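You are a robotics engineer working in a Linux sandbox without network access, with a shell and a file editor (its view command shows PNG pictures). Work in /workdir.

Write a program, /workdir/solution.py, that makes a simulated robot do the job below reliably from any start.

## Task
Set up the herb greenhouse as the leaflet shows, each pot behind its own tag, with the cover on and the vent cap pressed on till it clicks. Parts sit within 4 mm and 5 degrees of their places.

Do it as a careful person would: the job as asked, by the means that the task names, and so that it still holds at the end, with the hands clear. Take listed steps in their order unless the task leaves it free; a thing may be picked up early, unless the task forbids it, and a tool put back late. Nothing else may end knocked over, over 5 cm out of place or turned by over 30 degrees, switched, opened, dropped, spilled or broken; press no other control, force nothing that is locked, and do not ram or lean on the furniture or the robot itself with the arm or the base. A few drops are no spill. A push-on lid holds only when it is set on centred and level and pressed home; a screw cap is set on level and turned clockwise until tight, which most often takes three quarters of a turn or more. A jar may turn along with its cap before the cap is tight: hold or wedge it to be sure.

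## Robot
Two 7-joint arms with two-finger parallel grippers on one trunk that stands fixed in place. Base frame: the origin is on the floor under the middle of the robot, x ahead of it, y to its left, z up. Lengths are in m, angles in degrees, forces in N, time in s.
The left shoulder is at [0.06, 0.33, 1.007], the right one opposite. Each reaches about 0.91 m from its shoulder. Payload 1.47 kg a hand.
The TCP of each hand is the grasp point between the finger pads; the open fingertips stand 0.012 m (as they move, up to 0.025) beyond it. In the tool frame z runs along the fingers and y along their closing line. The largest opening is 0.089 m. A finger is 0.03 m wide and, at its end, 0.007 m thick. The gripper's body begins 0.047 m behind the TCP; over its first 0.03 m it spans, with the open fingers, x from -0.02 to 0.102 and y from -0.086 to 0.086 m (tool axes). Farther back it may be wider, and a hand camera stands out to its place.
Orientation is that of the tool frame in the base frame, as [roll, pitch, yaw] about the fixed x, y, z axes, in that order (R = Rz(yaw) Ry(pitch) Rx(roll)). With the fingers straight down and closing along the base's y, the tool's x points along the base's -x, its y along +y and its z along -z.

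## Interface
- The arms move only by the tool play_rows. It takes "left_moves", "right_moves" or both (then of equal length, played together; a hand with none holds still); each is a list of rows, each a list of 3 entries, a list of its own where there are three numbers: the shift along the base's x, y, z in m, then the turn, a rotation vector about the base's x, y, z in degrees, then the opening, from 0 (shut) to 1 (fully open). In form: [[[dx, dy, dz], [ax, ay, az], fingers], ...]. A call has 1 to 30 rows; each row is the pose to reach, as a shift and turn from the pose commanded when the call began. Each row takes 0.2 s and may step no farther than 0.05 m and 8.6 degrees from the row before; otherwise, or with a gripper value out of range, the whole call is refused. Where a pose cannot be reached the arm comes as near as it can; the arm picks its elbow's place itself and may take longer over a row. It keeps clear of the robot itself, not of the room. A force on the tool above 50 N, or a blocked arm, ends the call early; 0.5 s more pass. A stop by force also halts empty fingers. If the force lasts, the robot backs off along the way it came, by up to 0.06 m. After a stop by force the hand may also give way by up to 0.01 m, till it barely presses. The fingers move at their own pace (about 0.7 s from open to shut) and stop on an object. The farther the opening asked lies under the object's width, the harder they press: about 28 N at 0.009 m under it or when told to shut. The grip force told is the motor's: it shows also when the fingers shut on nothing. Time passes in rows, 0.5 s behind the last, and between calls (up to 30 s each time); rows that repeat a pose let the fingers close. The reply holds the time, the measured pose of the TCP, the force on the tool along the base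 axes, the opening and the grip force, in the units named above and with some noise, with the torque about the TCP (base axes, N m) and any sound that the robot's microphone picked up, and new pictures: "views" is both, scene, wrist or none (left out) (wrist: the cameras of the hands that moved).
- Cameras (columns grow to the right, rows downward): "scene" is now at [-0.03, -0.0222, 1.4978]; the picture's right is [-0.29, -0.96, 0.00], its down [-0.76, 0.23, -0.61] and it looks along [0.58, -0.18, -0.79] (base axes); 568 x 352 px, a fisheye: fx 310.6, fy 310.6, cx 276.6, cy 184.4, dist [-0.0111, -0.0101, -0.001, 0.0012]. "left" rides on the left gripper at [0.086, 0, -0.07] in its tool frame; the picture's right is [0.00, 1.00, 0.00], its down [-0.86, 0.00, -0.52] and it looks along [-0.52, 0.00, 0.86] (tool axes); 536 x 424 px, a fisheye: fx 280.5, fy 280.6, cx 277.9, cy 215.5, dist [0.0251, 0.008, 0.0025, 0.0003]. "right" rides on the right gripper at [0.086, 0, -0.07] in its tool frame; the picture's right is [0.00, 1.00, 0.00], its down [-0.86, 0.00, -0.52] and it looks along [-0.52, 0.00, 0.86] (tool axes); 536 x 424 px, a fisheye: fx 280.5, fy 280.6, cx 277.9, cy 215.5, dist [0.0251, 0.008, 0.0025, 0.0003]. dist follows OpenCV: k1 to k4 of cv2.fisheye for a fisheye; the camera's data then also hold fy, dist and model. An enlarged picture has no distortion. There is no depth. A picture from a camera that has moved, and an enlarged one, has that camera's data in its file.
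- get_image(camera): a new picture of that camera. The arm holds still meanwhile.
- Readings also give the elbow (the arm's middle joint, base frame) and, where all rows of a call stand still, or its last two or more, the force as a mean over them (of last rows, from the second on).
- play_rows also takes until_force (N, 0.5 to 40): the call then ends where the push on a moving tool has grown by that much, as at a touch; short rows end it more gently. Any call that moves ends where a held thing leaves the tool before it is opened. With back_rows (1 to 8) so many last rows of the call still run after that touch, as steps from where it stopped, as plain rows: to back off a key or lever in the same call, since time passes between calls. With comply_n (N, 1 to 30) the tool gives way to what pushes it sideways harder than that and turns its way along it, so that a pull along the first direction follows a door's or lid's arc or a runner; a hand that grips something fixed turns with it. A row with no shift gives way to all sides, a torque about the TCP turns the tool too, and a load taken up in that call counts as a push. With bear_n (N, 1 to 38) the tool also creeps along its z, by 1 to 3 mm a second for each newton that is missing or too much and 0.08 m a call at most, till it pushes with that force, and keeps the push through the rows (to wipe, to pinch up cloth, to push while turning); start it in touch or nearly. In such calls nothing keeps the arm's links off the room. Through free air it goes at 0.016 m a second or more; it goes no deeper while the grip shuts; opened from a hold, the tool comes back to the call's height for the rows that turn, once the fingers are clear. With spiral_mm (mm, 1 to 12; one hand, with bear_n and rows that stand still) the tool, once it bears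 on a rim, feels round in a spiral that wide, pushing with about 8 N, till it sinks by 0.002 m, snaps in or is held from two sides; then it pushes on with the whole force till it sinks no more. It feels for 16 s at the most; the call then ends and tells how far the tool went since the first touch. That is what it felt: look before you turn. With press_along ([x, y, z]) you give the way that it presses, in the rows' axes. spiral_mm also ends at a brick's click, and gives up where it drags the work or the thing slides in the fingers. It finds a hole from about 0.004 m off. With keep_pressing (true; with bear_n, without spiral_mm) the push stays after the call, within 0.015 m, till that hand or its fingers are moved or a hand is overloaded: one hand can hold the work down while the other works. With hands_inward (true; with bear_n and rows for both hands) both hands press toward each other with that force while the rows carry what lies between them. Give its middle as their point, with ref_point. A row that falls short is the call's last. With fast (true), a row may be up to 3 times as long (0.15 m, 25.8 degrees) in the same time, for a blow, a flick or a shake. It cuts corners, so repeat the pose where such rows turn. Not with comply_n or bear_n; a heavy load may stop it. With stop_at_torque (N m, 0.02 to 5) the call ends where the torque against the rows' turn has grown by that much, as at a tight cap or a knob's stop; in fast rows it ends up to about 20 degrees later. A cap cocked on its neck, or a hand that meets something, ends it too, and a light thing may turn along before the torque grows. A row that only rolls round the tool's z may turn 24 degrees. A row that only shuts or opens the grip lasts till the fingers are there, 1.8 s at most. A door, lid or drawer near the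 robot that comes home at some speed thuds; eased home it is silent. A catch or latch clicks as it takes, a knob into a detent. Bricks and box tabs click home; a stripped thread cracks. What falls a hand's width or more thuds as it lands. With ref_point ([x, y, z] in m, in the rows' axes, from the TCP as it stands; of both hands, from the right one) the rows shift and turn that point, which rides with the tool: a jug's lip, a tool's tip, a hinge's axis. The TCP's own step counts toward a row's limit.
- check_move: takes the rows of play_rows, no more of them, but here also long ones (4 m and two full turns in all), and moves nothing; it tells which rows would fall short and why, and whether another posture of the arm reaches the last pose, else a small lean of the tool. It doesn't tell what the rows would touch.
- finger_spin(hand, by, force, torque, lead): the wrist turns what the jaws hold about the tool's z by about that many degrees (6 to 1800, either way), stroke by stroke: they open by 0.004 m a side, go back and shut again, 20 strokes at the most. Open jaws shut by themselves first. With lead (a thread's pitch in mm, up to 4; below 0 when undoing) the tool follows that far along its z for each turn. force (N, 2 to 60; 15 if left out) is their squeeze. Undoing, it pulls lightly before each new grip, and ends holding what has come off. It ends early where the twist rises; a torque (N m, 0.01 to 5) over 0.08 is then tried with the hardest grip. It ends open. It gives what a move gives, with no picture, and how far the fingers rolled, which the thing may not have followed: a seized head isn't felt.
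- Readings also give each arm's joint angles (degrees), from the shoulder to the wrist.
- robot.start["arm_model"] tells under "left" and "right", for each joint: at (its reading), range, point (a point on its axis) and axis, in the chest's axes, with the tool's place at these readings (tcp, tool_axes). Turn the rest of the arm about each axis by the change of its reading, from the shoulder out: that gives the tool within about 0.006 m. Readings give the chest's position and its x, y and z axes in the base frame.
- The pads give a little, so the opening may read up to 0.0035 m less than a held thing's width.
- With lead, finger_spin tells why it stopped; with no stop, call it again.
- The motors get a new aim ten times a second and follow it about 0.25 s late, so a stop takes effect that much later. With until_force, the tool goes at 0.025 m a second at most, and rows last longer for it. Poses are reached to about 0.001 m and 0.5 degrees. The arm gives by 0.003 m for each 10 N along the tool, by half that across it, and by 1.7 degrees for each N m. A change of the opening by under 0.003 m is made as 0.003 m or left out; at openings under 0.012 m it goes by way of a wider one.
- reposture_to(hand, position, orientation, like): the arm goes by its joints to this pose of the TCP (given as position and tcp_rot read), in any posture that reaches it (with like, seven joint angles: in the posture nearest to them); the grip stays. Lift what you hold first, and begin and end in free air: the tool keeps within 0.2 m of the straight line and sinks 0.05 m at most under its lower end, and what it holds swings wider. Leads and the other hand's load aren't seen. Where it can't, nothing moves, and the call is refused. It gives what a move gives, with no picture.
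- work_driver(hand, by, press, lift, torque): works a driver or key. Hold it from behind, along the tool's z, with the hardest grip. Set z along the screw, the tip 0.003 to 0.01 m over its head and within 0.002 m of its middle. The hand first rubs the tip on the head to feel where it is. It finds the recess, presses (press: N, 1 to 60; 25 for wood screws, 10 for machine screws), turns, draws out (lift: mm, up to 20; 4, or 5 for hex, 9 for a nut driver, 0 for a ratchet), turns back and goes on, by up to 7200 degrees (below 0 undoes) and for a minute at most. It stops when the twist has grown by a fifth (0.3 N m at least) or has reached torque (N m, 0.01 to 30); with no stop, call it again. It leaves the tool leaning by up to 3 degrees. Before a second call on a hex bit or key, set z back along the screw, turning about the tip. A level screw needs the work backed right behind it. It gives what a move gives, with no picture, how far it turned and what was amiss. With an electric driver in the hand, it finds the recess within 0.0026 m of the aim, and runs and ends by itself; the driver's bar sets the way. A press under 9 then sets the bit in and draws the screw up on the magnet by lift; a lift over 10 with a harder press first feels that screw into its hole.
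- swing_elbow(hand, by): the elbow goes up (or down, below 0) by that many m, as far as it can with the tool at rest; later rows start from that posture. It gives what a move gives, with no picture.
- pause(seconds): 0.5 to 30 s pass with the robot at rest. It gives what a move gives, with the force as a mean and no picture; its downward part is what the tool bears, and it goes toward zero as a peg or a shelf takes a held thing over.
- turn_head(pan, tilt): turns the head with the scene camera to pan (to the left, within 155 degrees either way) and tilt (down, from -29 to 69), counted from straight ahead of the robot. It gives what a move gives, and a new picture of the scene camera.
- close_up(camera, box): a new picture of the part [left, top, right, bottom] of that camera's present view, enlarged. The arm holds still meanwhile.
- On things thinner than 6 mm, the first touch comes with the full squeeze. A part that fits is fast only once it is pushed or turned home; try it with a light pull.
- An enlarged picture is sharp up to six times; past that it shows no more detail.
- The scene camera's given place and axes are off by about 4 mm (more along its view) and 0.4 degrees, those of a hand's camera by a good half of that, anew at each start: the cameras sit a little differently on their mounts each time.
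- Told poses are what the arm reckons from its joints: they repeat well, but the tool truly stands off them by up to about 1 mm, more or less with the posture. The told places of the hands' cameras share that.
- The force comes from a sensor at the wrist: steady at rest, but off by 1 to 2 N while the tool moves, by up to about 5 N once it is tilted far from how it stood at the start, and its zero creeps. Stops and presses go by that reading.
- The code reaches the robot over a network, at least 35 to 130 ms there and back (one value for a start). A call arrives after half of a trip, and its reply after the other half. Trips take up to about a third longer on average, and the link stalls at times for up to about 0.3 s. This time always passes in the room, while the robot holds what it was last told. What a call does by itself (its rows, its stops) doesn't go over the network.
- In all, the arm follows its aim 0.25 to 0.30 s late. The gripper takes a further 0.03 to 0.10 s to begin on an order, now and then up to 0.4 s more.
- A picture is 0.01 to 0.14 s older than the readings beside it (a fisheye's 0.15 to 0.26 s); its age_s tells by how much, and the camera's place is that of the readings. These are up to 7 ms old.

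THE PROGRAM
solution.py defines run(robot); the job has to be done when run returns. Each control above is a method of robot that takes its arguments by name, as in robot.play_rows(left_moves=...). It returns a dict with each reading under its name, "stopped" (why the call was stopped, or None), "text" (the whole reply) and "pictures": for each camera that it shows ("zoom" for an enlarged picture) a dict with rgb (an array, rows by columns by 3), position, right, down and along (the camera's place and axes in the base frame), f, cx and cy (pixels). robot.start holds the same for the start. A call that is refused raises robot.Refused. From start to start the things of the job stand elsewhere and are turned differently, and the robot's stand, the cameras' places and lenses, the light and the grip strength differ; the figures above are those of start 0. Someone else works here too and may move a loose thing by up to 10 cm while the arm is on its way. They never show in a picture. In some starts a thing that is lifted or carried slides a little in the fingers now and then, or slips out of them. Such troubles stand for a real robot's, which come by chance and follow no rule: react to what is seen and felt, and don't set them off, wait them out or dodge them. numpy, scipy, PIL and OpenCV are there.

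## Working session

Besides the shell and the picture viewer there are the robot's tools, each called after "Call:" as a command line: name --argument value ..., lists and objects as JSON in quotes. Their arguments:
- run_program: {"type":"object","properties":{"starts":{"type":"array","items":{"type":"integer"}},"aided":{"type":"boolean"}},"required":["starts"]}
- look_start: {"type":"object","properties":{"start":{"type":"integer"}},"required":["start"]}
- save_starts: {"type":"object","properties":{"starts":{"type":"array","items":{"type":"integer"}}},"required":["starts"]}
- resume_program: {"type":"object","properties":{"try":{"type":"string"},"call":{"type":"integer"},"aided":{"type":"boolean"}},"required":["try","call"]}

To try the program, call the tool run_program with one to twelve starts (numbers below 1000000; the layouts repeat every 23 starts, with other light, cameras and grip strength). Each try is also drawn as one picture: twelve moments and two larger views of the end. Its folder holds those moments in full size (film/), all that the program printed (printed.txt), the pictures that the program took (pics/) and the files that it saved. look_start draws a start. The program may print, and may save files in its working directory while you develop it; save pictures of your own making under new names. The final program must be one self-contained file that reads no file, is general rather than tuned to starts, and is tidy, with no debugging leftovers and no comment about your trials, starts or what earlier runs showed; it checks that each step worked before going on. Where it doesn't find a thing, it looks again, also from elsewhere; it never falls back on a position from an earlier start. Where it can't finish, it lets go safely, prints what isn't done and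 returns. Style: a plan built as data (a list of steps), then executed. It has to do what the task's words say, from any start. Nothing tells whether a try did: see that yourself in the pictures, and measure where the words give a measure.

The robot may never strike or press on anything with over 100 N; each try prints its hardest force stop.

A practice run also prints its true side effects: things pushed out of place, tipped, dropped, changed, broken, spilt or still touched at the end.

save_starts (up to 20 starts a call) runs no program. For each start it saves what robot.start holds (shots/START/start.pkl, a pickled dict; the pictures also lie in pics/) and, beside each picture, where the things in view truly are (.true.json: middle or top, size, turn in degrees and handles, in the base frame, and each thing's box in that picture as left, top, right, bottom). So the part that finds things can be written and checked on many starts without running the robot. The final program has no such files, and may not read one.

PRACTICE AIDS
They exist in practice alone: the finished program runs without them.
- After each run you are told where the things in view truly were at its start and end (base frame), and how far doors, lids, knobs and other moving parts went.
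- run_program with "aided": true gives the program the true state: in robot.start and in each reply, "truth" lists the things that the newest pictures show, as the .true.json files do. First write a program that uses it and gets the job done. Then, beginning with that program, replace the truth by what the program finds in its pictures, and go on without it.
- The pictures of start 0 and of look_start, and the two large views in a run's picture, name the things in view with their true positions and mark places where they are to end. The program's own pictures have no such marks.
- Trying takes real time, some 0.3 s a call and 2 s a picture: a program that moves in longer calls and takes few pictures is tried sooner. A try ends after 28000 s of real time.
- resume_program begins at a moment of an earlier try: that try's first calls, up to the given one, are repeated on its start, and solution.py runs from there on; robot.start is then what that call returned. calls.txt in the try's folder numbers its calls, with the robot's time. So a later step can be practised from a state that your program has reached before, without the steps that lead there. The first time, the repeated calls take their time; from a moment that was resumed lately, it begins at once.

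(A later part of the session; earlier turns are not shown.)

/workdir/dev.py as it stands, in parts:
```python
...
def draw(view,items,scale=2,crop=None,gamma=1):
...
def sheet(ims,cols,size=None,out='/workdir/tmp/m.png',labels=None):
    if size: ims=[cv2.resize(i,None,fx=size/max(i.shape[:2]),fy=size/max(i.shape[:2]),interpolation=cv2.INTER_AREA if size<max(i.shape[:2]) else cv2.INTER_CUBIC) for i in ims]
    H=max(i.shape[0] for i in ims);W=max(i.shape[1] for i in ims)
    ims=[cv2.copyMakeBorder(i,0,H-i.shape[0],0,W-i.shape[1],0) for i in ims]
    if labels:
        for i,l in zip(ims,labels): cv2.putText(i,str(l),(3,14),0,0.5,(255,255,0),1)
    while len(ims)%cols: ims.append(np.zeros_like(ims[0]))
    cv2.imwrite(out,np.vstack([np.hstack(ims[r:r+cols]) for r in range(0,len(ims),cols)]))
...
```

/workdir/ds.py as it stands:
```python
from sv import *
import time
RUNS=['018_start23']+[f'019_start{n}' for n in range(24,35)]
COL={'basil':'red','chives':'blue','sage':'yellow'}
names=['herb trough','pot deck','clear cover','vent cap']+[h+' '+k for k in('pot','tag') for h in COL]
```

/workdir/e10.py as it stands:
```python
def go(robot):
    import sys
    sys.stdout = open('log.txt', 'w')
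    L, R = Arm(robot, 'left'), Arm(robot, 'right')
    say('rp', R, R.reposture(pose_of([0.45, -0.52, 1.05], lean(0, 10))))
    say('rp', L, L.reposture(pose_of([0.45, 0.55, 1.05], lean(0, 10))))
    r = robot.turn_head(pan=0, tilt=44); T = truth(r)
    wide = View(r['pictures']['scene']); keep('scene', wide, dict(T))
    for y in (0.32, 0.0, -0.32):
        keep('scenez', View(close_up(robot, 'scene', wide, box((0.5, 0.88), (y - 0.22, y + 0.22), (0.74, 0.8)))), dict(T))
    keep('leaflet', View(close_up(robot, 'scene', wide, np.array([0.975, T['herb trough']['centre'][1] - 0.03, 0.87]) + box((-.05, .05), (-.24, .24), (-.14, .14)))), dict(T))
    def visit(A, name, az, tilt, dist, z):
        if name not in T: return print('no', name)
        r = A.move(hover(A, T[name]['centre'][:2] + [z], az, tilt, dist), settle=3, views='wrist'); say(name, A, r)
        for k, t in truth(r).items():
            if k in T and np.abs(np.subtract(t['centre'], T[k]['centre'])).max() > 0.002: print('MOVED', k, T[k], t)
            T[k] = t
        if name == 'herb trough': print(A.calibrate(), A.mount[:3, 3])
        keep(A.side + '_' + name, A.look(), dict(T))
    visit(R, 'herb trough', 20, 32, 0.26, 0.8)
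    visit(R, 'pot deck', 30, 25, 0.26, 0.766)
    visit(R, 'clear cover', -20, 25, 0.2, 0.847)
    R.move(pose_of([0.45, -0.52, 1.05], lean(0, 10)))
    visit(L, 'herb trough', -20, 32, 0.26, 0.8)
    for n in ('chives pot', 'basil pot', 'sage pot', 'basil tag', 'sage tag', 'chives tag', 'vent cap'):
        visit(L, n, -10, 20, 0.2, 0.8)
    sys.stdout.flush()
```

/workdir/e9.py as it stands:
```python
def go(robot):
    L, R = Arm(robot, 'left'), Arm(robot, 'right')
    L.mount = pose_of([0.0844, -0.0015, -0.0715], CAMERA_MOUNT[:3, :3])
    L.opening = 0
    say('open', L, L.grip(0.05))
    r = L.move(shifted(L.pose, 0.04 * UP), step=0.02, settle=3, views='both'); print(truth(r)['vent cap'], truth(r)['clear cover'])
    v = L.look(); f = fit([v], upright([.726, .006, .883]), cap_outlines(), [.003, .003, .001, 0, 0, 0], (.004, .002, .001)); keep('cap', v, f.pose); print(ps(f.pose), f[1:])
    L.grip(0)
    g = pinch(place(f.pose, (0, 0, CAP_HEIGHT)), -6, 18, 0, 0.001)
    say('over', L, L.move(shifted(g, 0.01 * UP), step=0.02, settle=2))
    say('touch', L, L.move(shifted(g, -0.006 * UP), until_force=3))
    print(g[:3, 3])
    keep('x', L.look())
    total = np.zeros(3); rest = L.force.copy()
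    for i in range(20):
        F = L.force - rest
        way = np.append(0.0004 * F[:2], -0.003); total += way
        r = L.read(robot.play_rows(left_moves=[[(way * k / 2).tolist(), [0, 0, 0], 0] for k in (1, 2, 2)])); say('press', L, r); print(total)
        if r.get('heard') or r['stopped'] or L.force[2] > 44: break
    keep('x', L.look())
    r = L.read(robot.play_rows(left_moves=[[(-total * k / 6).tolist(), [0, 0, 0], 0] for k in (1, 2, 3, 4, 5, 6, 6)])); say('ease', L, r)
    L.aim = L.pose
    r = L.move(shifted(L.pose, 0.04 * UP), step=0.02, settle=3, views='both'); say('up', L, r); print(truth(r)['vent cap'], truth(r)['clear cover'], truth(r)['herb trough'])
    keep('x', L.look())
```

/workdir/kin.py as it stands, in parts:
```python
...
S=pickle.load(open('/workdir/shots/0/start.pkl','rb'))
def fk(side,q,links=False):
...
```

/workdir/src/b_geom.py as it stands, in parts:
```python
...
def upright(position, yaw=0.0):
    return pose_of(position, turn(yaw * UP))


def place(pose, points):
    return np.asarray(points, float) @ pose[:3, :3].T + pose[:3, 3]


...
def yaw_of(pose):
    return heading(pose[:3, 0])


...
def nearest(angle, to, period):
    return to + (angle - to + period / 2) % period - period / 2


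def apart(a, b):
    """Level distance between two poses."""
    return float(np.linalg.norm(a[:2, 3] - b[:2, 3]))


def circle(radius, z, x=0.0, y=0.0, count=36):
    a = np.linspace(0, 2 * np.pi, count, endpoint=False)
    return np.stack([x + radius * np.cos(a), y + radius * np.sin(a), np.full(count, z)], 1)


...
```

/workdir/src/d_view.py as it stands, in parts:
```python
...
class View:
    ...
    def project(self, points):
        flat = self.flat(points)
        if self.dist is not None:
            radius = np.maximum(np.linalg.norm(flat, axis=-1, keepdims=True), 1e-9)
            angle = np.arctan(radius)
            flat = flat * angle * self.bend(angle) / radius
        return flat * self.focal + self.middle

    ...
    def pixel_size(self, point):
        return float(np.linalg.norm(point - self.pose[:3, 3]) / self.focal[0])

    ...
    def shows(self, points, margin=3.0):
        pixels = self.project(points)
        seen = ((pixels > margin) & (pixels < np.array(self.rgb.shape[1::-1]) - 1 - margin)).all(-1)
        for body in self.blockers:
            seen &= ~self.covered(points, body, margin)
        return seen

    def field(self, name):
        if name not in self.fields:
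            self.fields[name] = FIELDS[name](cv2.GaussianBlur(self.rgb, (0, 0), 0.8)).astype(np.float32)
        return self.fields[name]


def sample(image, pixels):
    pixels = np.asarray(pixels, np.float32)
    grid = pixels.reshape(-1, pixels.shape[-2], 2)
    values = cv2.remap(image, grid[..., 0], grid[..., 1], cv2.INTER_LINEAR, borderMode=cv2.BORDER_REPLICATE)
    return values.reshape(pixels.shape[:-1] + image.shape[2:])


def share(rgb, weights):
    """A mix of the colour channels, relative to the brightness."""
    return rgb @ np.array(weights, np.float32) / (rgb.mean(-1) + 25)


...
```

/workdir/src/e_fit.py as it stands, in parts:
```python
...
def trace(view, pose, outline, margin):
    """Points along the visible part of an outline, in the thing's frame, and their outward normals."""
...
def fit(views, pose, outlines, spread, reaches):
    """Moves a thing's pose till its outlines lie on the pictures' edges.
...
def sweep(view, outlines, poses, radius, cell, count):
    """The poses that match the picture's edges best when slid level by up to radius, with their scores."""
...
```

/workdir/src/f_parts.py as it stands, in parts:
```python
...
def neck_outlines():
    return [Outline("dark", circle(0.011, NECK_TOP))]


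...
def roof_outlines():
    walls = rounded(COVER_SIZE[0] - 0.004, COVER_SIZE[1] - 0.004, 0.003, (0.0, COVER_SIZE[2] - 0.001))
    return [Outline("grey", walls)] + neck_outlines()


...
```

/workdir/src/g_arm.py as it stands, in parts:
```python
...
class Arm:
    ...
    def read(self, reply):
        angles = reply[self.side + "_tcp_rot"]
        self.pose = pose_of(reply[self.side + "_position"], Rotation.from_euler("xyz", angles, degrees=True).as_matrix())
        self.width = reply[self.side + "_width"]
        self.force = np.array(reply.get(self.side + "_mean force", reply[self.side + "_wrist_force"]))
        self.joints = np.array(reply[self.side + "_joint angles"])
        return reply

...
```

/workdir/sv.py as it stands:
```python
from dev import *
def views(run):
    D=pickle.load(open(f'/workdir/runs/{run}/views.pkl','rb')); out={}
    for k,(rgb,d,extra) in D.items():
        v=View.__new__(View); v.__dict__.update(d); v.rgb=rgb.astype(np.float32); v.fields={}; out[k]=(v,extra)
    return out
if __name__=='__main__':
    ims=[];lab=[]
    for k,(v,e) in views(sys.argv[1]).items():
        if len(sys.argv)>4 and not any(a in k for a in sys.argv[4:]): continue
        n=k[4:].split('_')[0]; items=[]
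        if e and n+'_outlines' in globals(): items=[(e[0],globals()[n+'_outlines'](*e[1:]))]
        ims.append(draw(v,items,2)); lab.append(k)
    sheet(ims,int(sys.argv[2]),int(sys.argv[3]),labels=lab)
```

View /workdir/tmp/m.png

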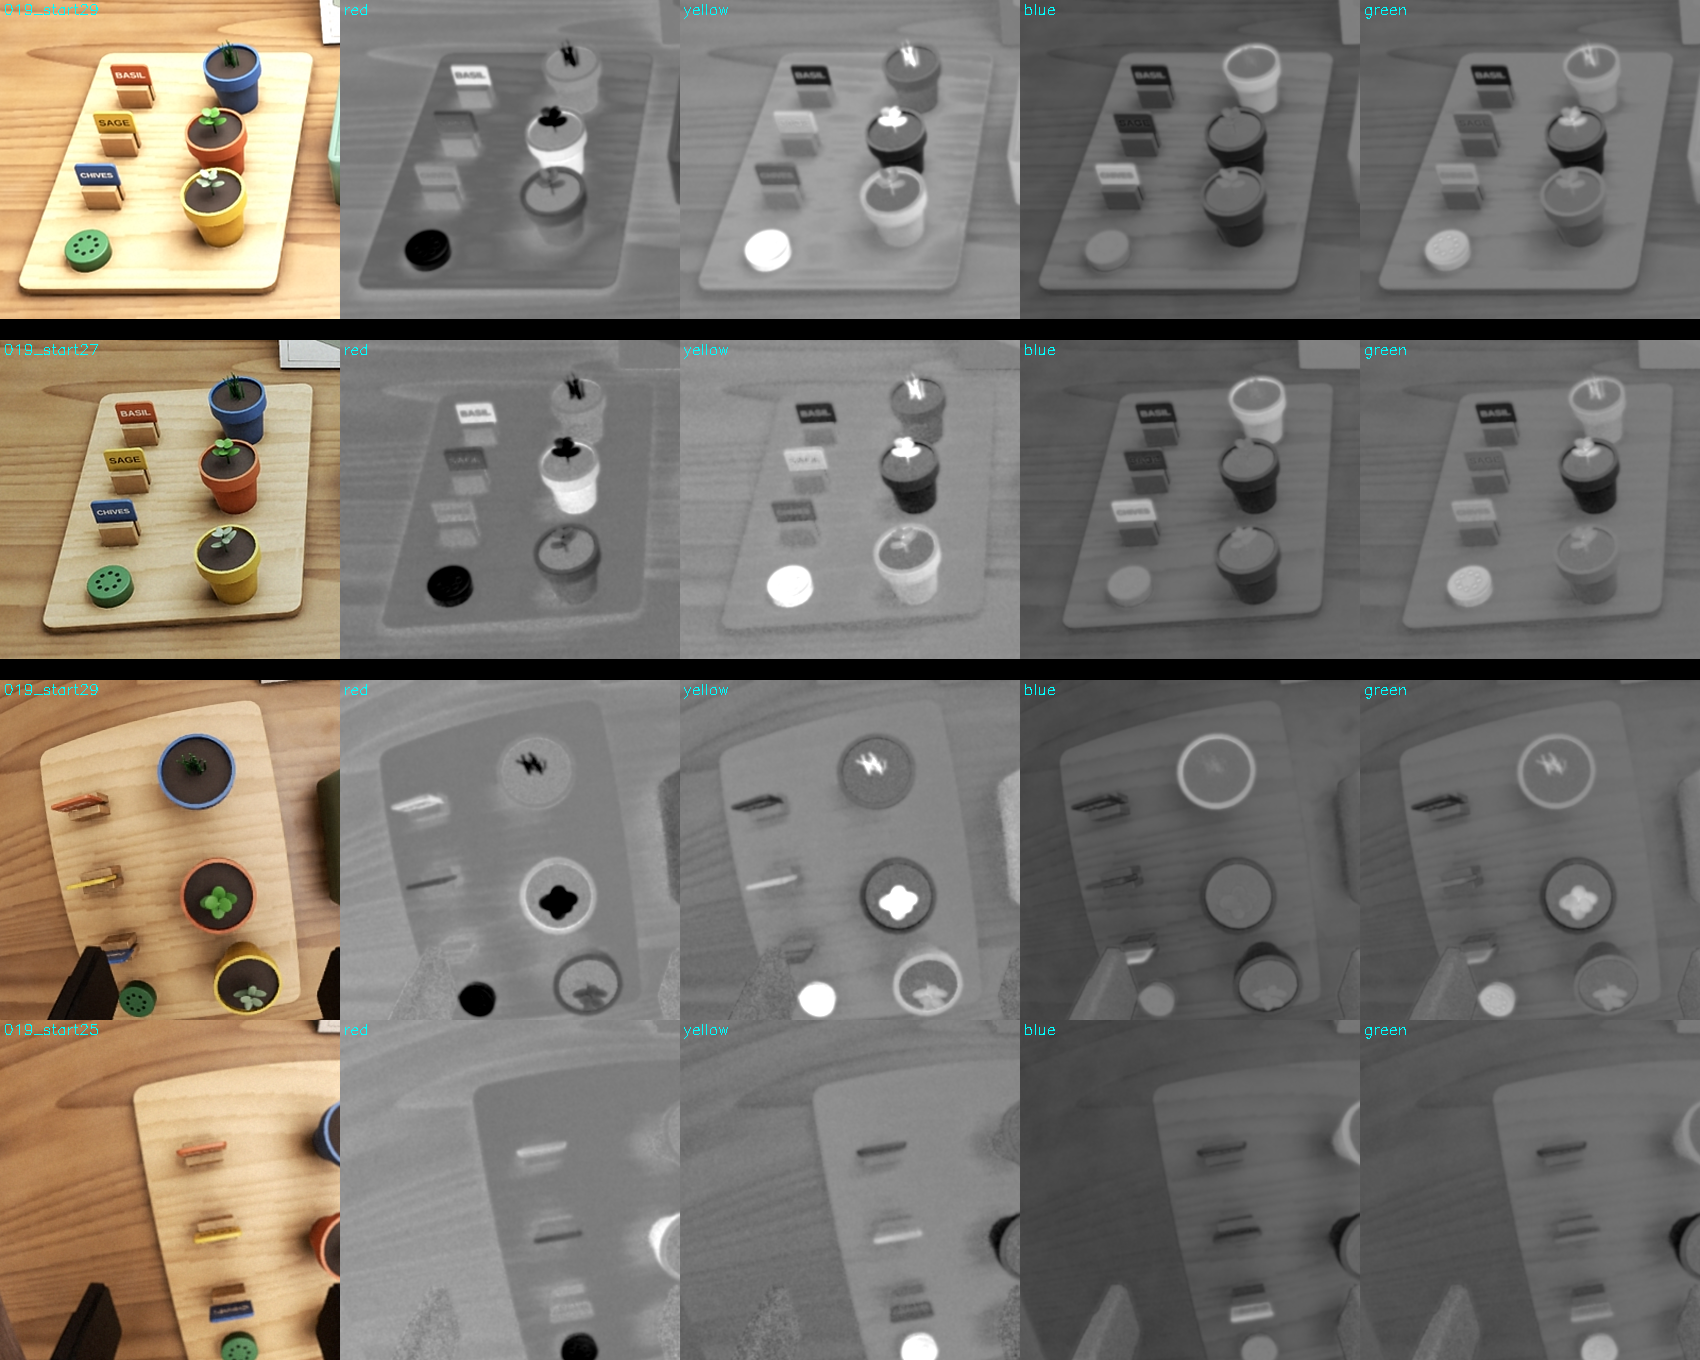

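```bash
cd /workdir; cat > t.py <<'E'
from ds import *
import matplotlib; matplotlib.use('Agg'); import matplotlib.pyplot as plt
def tpose(T,name):
    k=name.split()[-1]; z={'trough':.74,'deck':.766}.get(k,.75)
    return upright(T[name]['centre'][:2]+[z],T[name]['yaw']+90)
def outl(name):
    k=name.split()[-1]
    return globals()[k+'_outlines'](*([COL[name.split()[0]]] if k in('pot','tag') else []))
pts=[]
for r in RUNS:
    V=views(r)
    for key,(v,(T,)) in V.items():
        if 'leaflet' in key or key=='000_scene': continue
        for name in names:
            k=name.split()[-1]
            if k in('deck','cover') or name not in T: continue
            p=tpose(T,name); o=outl(name)
            if k=='tag': o=o[:1]
            if not v.shows(place(p,o[-1].points)).all(): continue
            if 'scene' in key:
                c=sweep(v,o,[p],.024,.002,1); p=c[0][1]
            f=fit([v],p,o,[.003,.003,.002,0,0,2 if k in('tag','trough') else 0],(.004,.002,.001))
            if f.support<.6: continue
            P,N,_=trace(v,f.pose,o[-1],2.5); px=v.project(place(f.pose,P)); d=.0013/v.pixel_size(p[:3,3])
            for s,lab in ((-d,name),(3*d,'out')):
                c=np.median(sample(v.rgb,(px+N*s)[None])[0],0); h=cv2.cvtColor(c[None,None].astype(np.float32)/255,cv2.COLOR_RGB2HSV)[0,0]
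                pts.append((lab,'scene' in key,*h,c))
plt.figure(figsize=(16,9))
cols={'herb trough':'c','vent cap':'g','basil pot':'r','basil tag':'m','sage pot':'y','sage tag':'orange','chives pot':'b','chives tag':'navy','out':'k'}
for i,(lo,hi) in enumerate(((-10,70),(0,360))):
  plt.subplot(2,1,i+1)
  for lab,c in cols.items():
    for sc,m in ((True,'s'),(False,'.')):
        a=np.array([p[2:5] for p in pts if p[0]==lab and p[1]==sc])
        if len(a): plt.scatter(a[:,0],a[:,1],c=c,marker=m,s=14,alpha=.6)
  plt.xlim(lo,hi); plt.grid()
plt.tight_layout(); plt.savefig('tmp/m.png',dpi=90)
E
python3 t.py
```

```text
Traceback (most recent call last):
  File "/workdir/t.py", line 2, in <module>
    import matplotlib; matplotlib.use('Agg'); import matplotlib.pyplot as plt
    ^^^^^^^^^^^^^^^^^
ModuleNotFoundError: No module named 'matplotlib'
```

View /workdir/tmp/m.png

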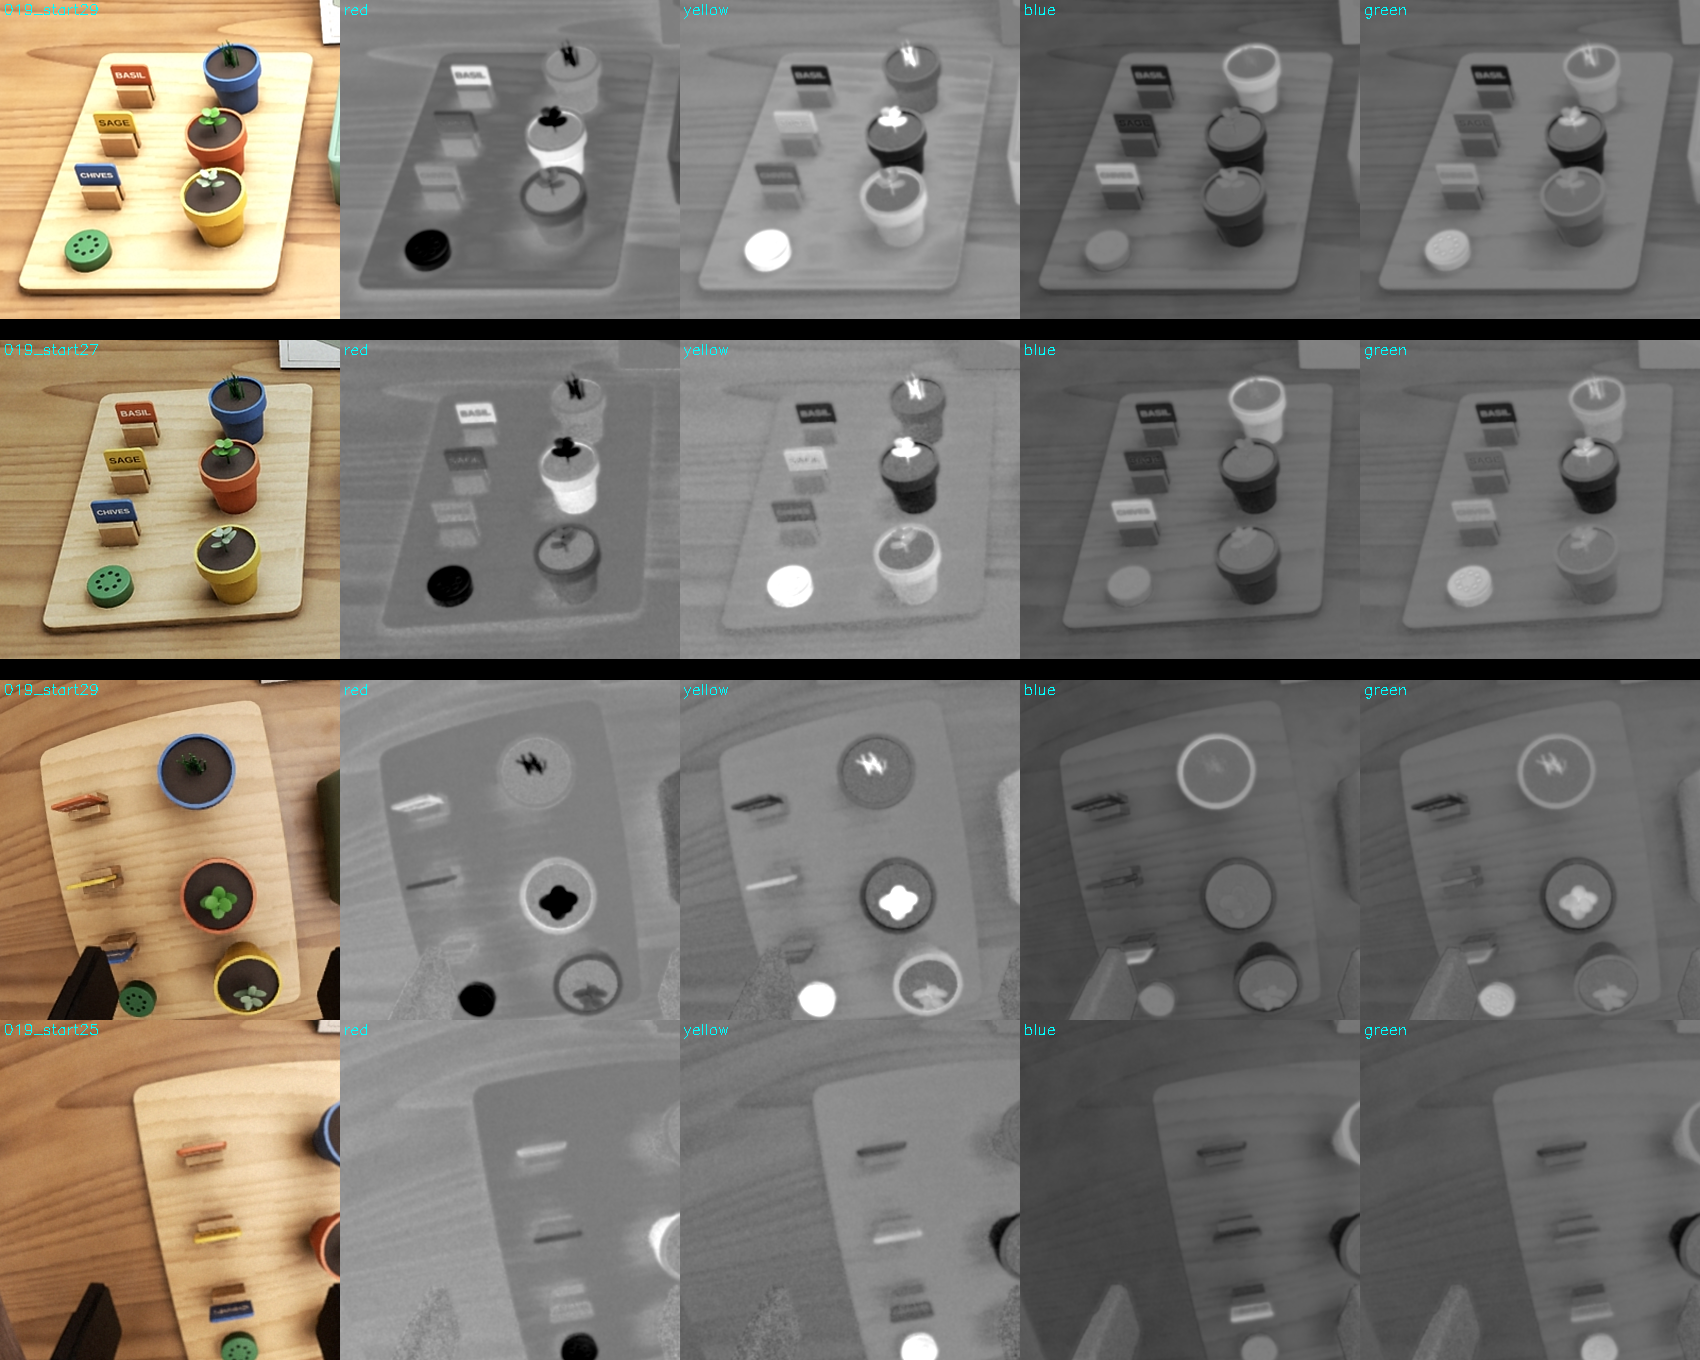

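```bash
cd /workdir; python3 - <<'E'
s=open('t.py').read()
s=s.replace("import matplotlib; matplotlib.use('Agg'); import matplotlib.pyplot as plt\n","")
s=s[:s.index('plt.figure')]+'''
for lab in names+['out']:
    for sc in (True,False):
        a=np.array([p[2:5] for p in pts if p[0]==lab and p[1]==sc])
        if len(a): print(lab,'scene' if sc else 'hand',len(a),'H',np.percentile(a[:,0],[0,5,50,95,100]).round(),'S',np.percentile(a[:,1],[0,5,50,95,100]).round(2),'V',np.percentile(a[:,2],[0,50,100]).round(2))
'''
open('t.py','w').write(s)
E
python3 t.py
```

```text
herb trough scene 12 H [ 62.  68. 113. 143. 151.] S [0.09 0.11 0.14 0.2  0.21] V [0.69 0.72 0.9 ]
herb trough hand 4 H [69. 69. 83. 97. 97.] S [0.12 0.13 0.15 0.2  0.21] V [0.61 0.62 0.66]
vent cap scene 12 H [112. 113. 122. 130. 131.] S [0.36 0.36 0.39 0.42 0.42] V [0.56 0.6  0.75]
vent cap hand 63 H [ 94. 100. 111. 124. 127.] S [0.3  0.33 0.39 0.44 0.48] V [0.29 0.46 0.67]
basil pot scene 11 H [23. 24. 26. 28. 29.] S [0.53 0.54 0.58 0.62 0.62] V [0.61 0.68 0.77]
basil pot hand 76 H [17. 18. 22. 26. 30.] S [0.36 0.38 0.52 0.64 0.65] V [0.51 0.77 0.98]
chives pot scene 17 H [181. 193. 214. 252. 271.] S [0.1  0.11 0.16 0.28 0.3 ] V [0.43 0.49 0.67]
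chives pot hand 73 H [103. 193. 218. 250. 313.] S [0.01 0.04 0.3  0.42 0.45] V [0.36 0.64 0.91]
sage pot scene 13 H [44. 44. 48. 51. 51.] S [0.5  0.51 0.56 0.59 0.59] V [0.74 0.82 0.99]
sage pot hand 48 H [38. 39. 46. 51. 54.] S [0.35 0.38 0.54 0.64 0.68] V [0.58 0.82 1.  ]
basil tag scene 9 H [18. 18. 18. 19. 19.] S [0.76 0.76 0.8  0.82 0.82] V [0.57 0.63 0.76]
basil tag hand 75 H [17. 20. 23. 26. 28.] S [0.5  0.52 0.6  0.66 0.79] V [0.46 0.72 0.93]
chives tag scene 10 H [192. 193. 202. 220. 225.] S [0.17 0.18 0.23 0.29 0.31] V [0.49 0.58 0.76]
chives tag hand 46 H [  2.  74. 221. 328. 354.] S [0.02 0.06 0.29 0.41 0.51] V [0.32 0.53 0.72]
sage tag scene 12 H [41. 41. 45. 49. 51.] S [0.42 0.43 0.54 0.58 0.6 ] V [0.78 0.87 1.  ]
sage tag hand 87 H [36. 40. 44. 51. 54.] S [0.41 0.48 0.58 0.64 0.71] V [0.48 0.82 1.  ]
out scene 96 H [24. 30. 37. 43. 59.] S [0.14 0.27 0.38 0.46 0.5 ] V [0.58 0.82 1.  ]
out hand 472 H [26. 30. 35. 40. 48.] S [0.21 0.27 0.41 0.52 0.57] V [0.36 0.75 0.99]
```

```bash
cd /workdir; cat >> ds.py <<'E'
def tpose(T,name):
    k=name.split()[-1]; z={'trough':.74,'deck':.766}.get(k,.75)
    return upright(T[name]['centre'][:2]+[z],T[name]['yaw']+90)
def outl(name):
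    k=name.split()[-1]
    return globals()[k+'_outlines'](*([COL[name.split()[0]]] if k in('pot','tag') else []))
def scatter(groups,lim,size=900):
    im=np.full((size,size,3),255,np.uint8); f=lambda p:(int((p[0]/lim+1)*size/2),int((1-p[1]/lim)*size/2))
    for g in np.arange(-1,1.01,.1):
        cv2.line(im,f((g,-lim)),f((g,lim)),(220,220,220) if abs(g)>.01 else (0,0,0)); cv2.line(im,f((-lim,g)),f((lim,g)),(220,220,220) if abs(g)>.01 else (0,0,0))
    for col,fill,P in groups:
        for p in P: cv2.circle(im,f(p),3,col,-1 if fill else 1)
    return im
E
cat > t.py <<'E'
from ds import *
def contrast(v,pose,o):
    P,N,_=trace(v,pose,o,2.5); px=v.project(place(pose,P)); d=1/v.pixel_size(pose[:3,3])
    c=sample(v.rgb,np.stack([px-N*d*.0015,px+N*d*.005])); c=np.stack([share(c,(1,-1,0)),share(c,(0,-1,1))],-1)
    return np.median(c[0]-c[1],0)
G={}
for r in RUNS:
    V=views(r)
    for key,(v,(T,)) in V.items():
        if 'leaflet' in key or key=='000_scene': continue
        for name in names[3:]:
            k=name.split()[-1]
            p=tpose(T,name); o=outl(name)
            if k=='tag': o=o[:1]
            if not v.shows(place(p,o[-1].points)).all(): continue
            if not('scene' in key or name in key): continue
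            for s,q in sweep(v,o,[p],.12,.002,5):
                f=fit([v],q,o,[.003,.003,.002,0,0,5 if k in('tag','trough') else 0],(.004,.002,.001))
                if f.seen<.7 or f.support<.4: continue
                good=apart(f.pose,p)<(.023 if 'scene' in key else .005)
                G.setdefault((name,good),[]).append(contrast(v,f.pose,o[-1]))
ims=[]
for ns in (['basil pot','basil tag'],['sage pot','sage tag'],['chives pot','chives tag'],['vent cap']):
    ims.append(scatter([(c,g,G.get((n,g),[])) for n,c in zip(ns,((0,0,255),(255,0,0))) for g in(True,False)],1.0,600))
sheet(ims,2,labels=['red','yellow','blue','green'])
E
python3 t.py
```

```text
(no output)
```

View /workdir/tmp/m.png

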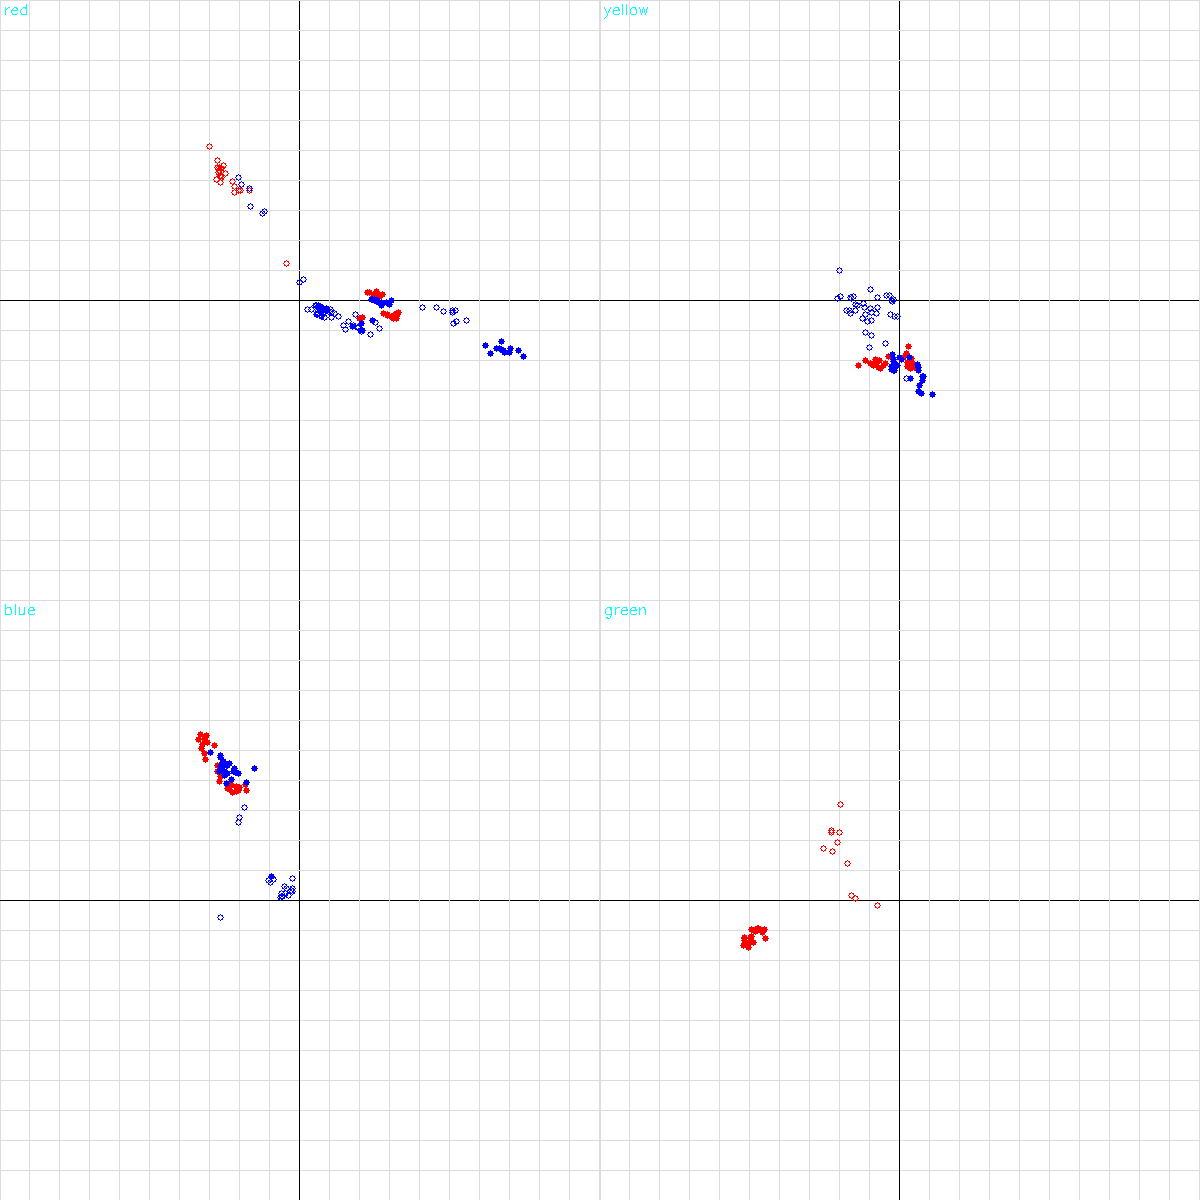

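```bash
cd /workdir; python3 - <<'E'
s=open('t.py').read()
s=s.replace("return np.median(c[0]-c[1],0)","G.setdefault('out',[]).append(np.median(c[1],0)); return np.median(c[0],0)")
s=s[:s.index('ims=[]')]+'''
cols={'basil pot':(0,0,255),'basil tag':(200,0,255),'sage pot':(0,190,190),'sage tag':(0,140,255),'chives pot':(255,0,0),'chives tag':(255,160,0),'vent cap':(0,160,0)}
gs=[((120,120,120),False,G['out'])]+[(c,g,G.get((n,g),[])) for n,c in cols.items() for g in(False,True)]
sheet([scatter(gs,1.0,1100)],1)
'''
open('t.py','w').write(s)
E
python3 t.py
```

```text
(no output)
```

View /workdir/tmp/m.png

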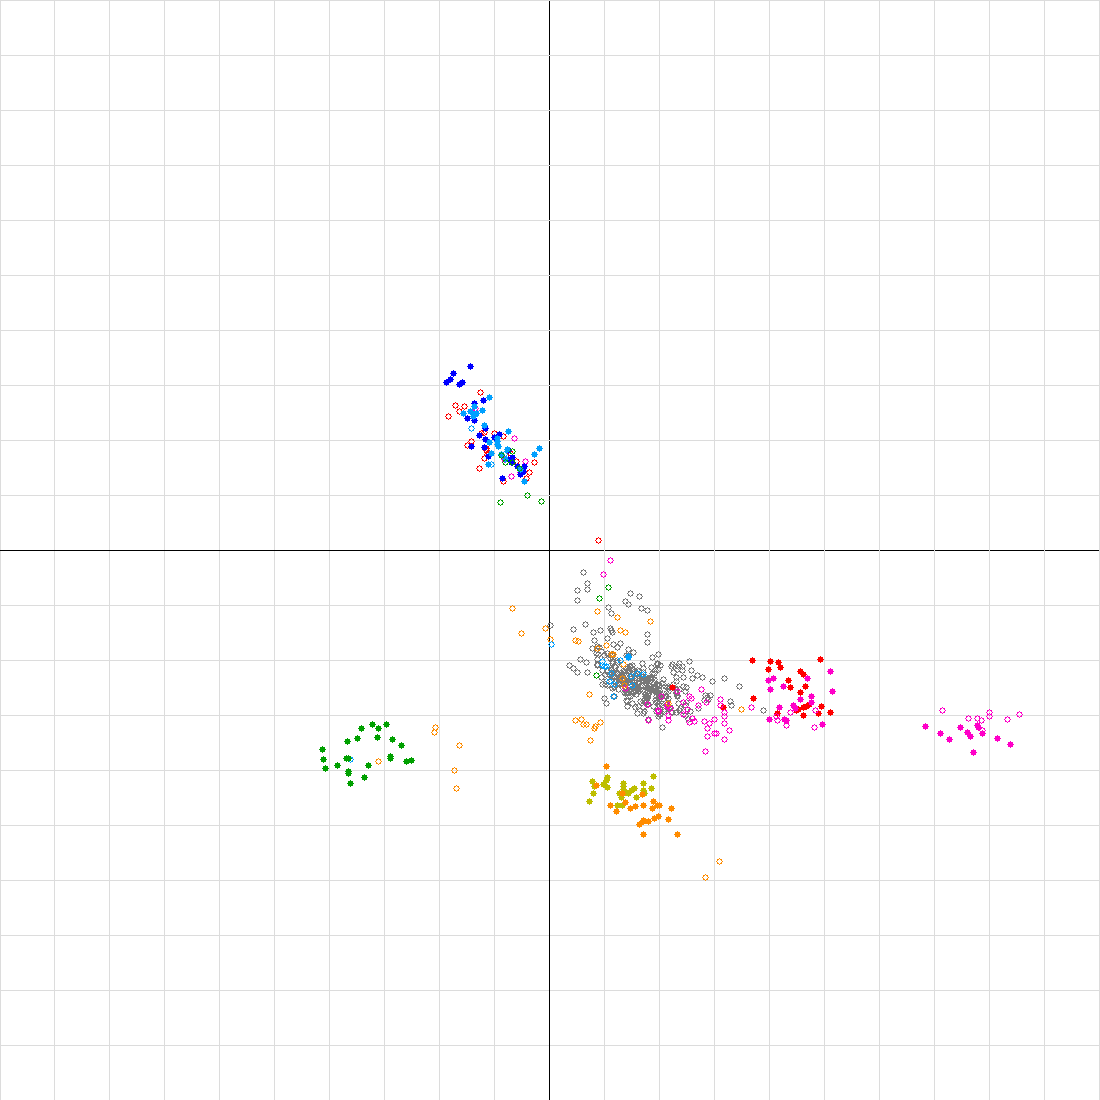

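```bash
cd /workdir; cat > t.py <<'E'
from ds import *
ims=[];lab=[]
name='clear cover'
for r in RUNS:
    V=views(r); T=V['000_scene'][1][0]; c=[]; p=tpose(T,name)
    out=[]
    for o,yaws,cell in ((roof_outlines(),range(-90,90,5),.003),(neck_outlines(),[0],.0015)):
        c=[]
        for k,y in zip(('001_scenez','002_scenez','003_scenez'),(.32,0,-.32)):
            c+=sweep(V[k][0],o,[upright([.69,y,.75],a) for a in yaws],.2,cell,4)
        for c in (c,sweep(V['007_right_clear cover'][0],o,[upright(p[:3,3]+[.02,.02,0],a) for a in yaws],.12,cell,4)):
            good=[(s,q) for s,q in c if apart(p,q)<.025]; bad=[s for s,q in c if apart(p,q)>=.025]
            if good:
                s,q=max(good,key=lambda a:a[0]); out.append(f'{s:.2f}/{max(bad+[0]):.2f}({apart(p,q)*1000:.0f},{nearest(yaw_of(q)-yaw_of(p),0,180):.0f})')
            else: out.append(f'--/{max(bad):.2f}')
    print(r,out)
    v=V['007_right_clear cover'][0]
    ims.append(draw(v,[],1)[:340,100:440]); a=v.field('grey')[:340,100:440]; ims.append(np.dstack([np.clip(128+(a-np.median(a))*200,0,255).astype(np.uint8)]*3))
sheet(ims,6,290)
E
python3 t.py
```

```text
018_start23 ['0.50/0.77(9,-2)', '0.57/0.37(6,-2)', '0.71/0.74(11,88)', '0.79/0.54(1,88)']
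019_start24 ['0.61/0.76(5,0)', '0.70/0.39(4,0)', '0.68/0.74(7,-90)', '0.73/0.54(1,-90)']
019_start25 ['0.59/0.74(4,2)', '0.62/0.36(4,2)', '0.72/0.77(3,-88)', '0.72/0.53(1,-88)']
019_start26 ['0.57/0.76(6,1)', '0.62/0.36(1,1)', '0.75/0.76(2,86)', '0.73/0.56(1,86)']
019_start27 ['0.52/0.76(4,2)', '0.59/0.36(4,2)', '0.64/0.74(5,-83)', '0.74/0.53(1,-83)']
019_start28 ['0.59/0.70(9,-2)', '0.59/0.37(4,-2)', '0.72/0.74(8,-87)', '0.74/0.53(1,-87)']
019_start29 ['0.39/0.77(9,-2)', '0.54/0.35(6,-2)', '0.78/0.78(5,88)', '0.80/0.55(1,88)']
019_start30 ['0.59/0.76(6,1)', '0.64/0.37(4,1)', '0.71/0.75(4,-89)', '0.72/0.50(1,-89)']
019_start31 ['0.58/0.76(9,1)', '0.64/0.37(1,1)', '0.61/0.75(6,-89)', '0.74/0.58(1,-89)']
019_start32 ['0.64/0.75(4,-2)', '0.61/0.38(2,-2)', '0.67/0.76(7,88)', '0.77/0.56(2,88)']
019_start33 ['0.45/0.77(18,0)', '0.68/0.42(1,0)', '0.72/0.75(14,-85)', '0.73/0.52(1,-85)']
019_start34 ['0.66/0.74(10,-1)', '0.59/0.38(4,-1)', '0.73/0.75(9,89)', '0.71/0.54(1,89)']
```

View /workdir/tmp/m.png

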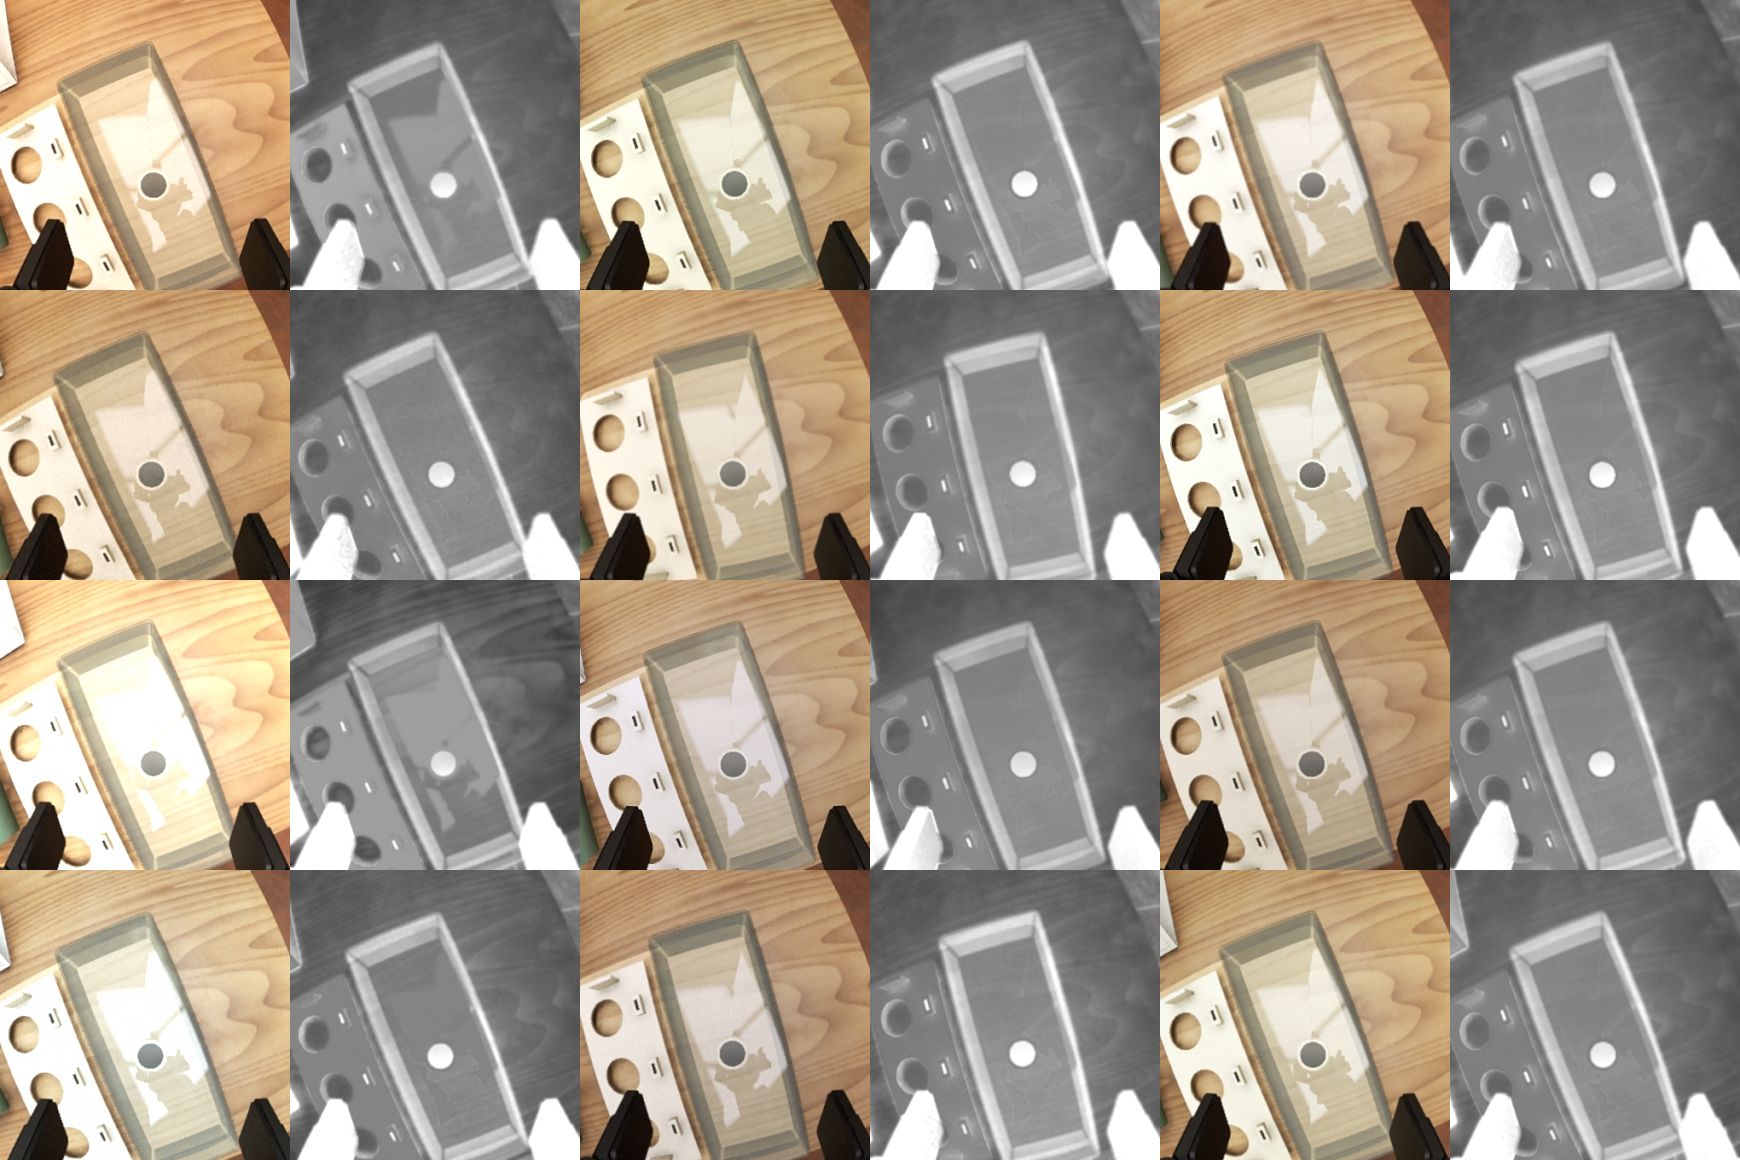

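```bash
cd /workdir; python3 - <<'E'
from kin import *
np.set_printoptions(precision=4,suppress=True,linewidth=160)
for side in('left','right'):
    m=S['arm_model'][side]
    P,Q,pts=fk(side,np.zeros(7),True)
    print(side,{k:(np.array(v).shape) for k,v in m.items()})
    print(np.array(pts)); print(P,Q)
    print('in tool frame',(np.array(pts)-P)@Q)
    print(m['range'])
E
grep -h -A1 "^herb trough" runs/019*/log.txt | grep -v -E "^herb|^--" | cut -c1-50 | tr '\n' ';'
cat > t.py <<'E'
from ds import *
ims=[views(r)['004_leaflet'][0].rgb[120:500,20:520,::-1].astype(np.uint8) for r in RUNS]
sheet(ims,4,440,labels=RUNS)
E
python3 t.py
```

```text
left {'at': (7,), 'range': (7, 2), 'point': (7, 3), 'axis': (7, 3), 'slides': (7,), 'tcp': (3,), 'tool_axes': (3, 3)}
[[ 0.0599  0.3299  1.007 ]
 [ 0.0599  0.3299  1.007 ]
 [ 0.0599  0.3299  1.3   ]
 [ 0.1124  0.3299  1.3   ]
 [ 0.0349  0.3299  1.6425]
 [ 0.0349  0.3299  1.6425]
 [-0.041   0.3299  1.7396]]
[-0.041   0.3299  1.8894] [[-1.     -0.0002  0.    ]
 [ 0.0002 -1.      0.0001]
 [ 0.      0.0001  1.    ]]
in tool frame [[-0.1009 -0.0001 -0.8824]
 [-0.1009 -0.0001 -0.8824]
 [-0.1009 -0.0001 -0.5894]
 [-0.1534 -0.0001 -0.5894]
 [-0.076  -0.0001 -0.2468]
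 [-0.076  -0.0001 -0.2468]
 [ 0.     -0.0001 -0.1498]]
[[-175.0, 175.0], [-116.0, 118.0], [-175.0, 175.0], [-3.0, 181.0], [-175.0, 175.0], [-95.0, 178.0], [-175.0, 175.0]]
right {'at': (7,), 'range': (7, 2), 'point': (7, 3), 'axis': (7, 3), 'slides': (7,), 'tcp': (3,), 'tool_axes': (3, 3)}
[[ 0.0599 -0.3301  1.007 ]
 [ 0.0599 -0.3301  1.007 ]
 [ 0.0599 -0.3301  1.3   ]
 [ 0.1124 -0.3301  1.3   ]
 [ 0.035  -0.3301  1.6426]
 [ 0.035  -0.3301  1.6426]
 [-0.041  -0.3301  1.7396]]
[-0.0409 -0.33    1.8894] [[-1.      0.     -0.    ]
 [-0.     -1.      0.0001]
 [-0.      0.0001  1.    ]]
in tool frame [[-0.1008  0.     -0.8824]
 [-0.1008  0.     -0.8824]
 [-0.1008  0.0001 -0.5894]
 [-0.1533  0.0001 -0.5893]
 [-0.0759  0.0001 -0.2468]
 [-0.0759  0.0001 -0.2468]
 [ 0.      0.     -0.1498]]
[[-175.0, 175.0], [-116.0, 118.0], [-175.0, 175.0], [-3.0, 181.0], [-175.0, 175.0], [-95.0, 178.0], [-175.0, 175.0]]
0.9936708860759493 [ 0.0834 -0.0008 -0.0695];0.9810126582278481 [ 0.0828  0.0001 -0.0697];0.9743589743589743 [ 0.0863  0.0001 -0.0725];0.9936708860759493 [ 0.0854 -0.0004 -0.0699];0.9683544303797469 [ 0.0854  0.0011 -0.0706];0.9877300613496932 [ 0.0842  0.0011 -0.0671];0.9487179487179487 [ 0.086   0.0002 -0.0718];1.0 [ 0.0869  0.0001 -0.0723];0.987012987012987 [ 0.0847 -0.0011 -0.0737];0.9936708860759493 [ 0.0863  0.0011 -0.0705];0.9807692307692307 [ 0.0859  0.0024 -0.0718];0.9938271604938271 [ 0.0847 -0.0001 -0.0669];0.9620253164556962 [ 0.0861 -0.0017 -0.0698];0.9873417721518988 [ 0.0844 -0.0003 -0.0691];0.9556962025316456 [ 0.0831 -0.0003 -0.0695];1.0 [ 0.0846 -0.0001 -0.0706];0.9636363636363636 [ 0.0842 -0.0007 -0.0658];0.9556962025316456 [ 0.0844 -0.0007 -0.0692];0.9551282051282052 [ 0.0851 -0.0014 -0.0722];1.0 [ 0.0832 -0.     -0.0722];0.9801324503311258 [ 0.0888  0.001  -0.0745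];0.9937106918238994 [ 0.0842 -0.0026 -0.0695];
```

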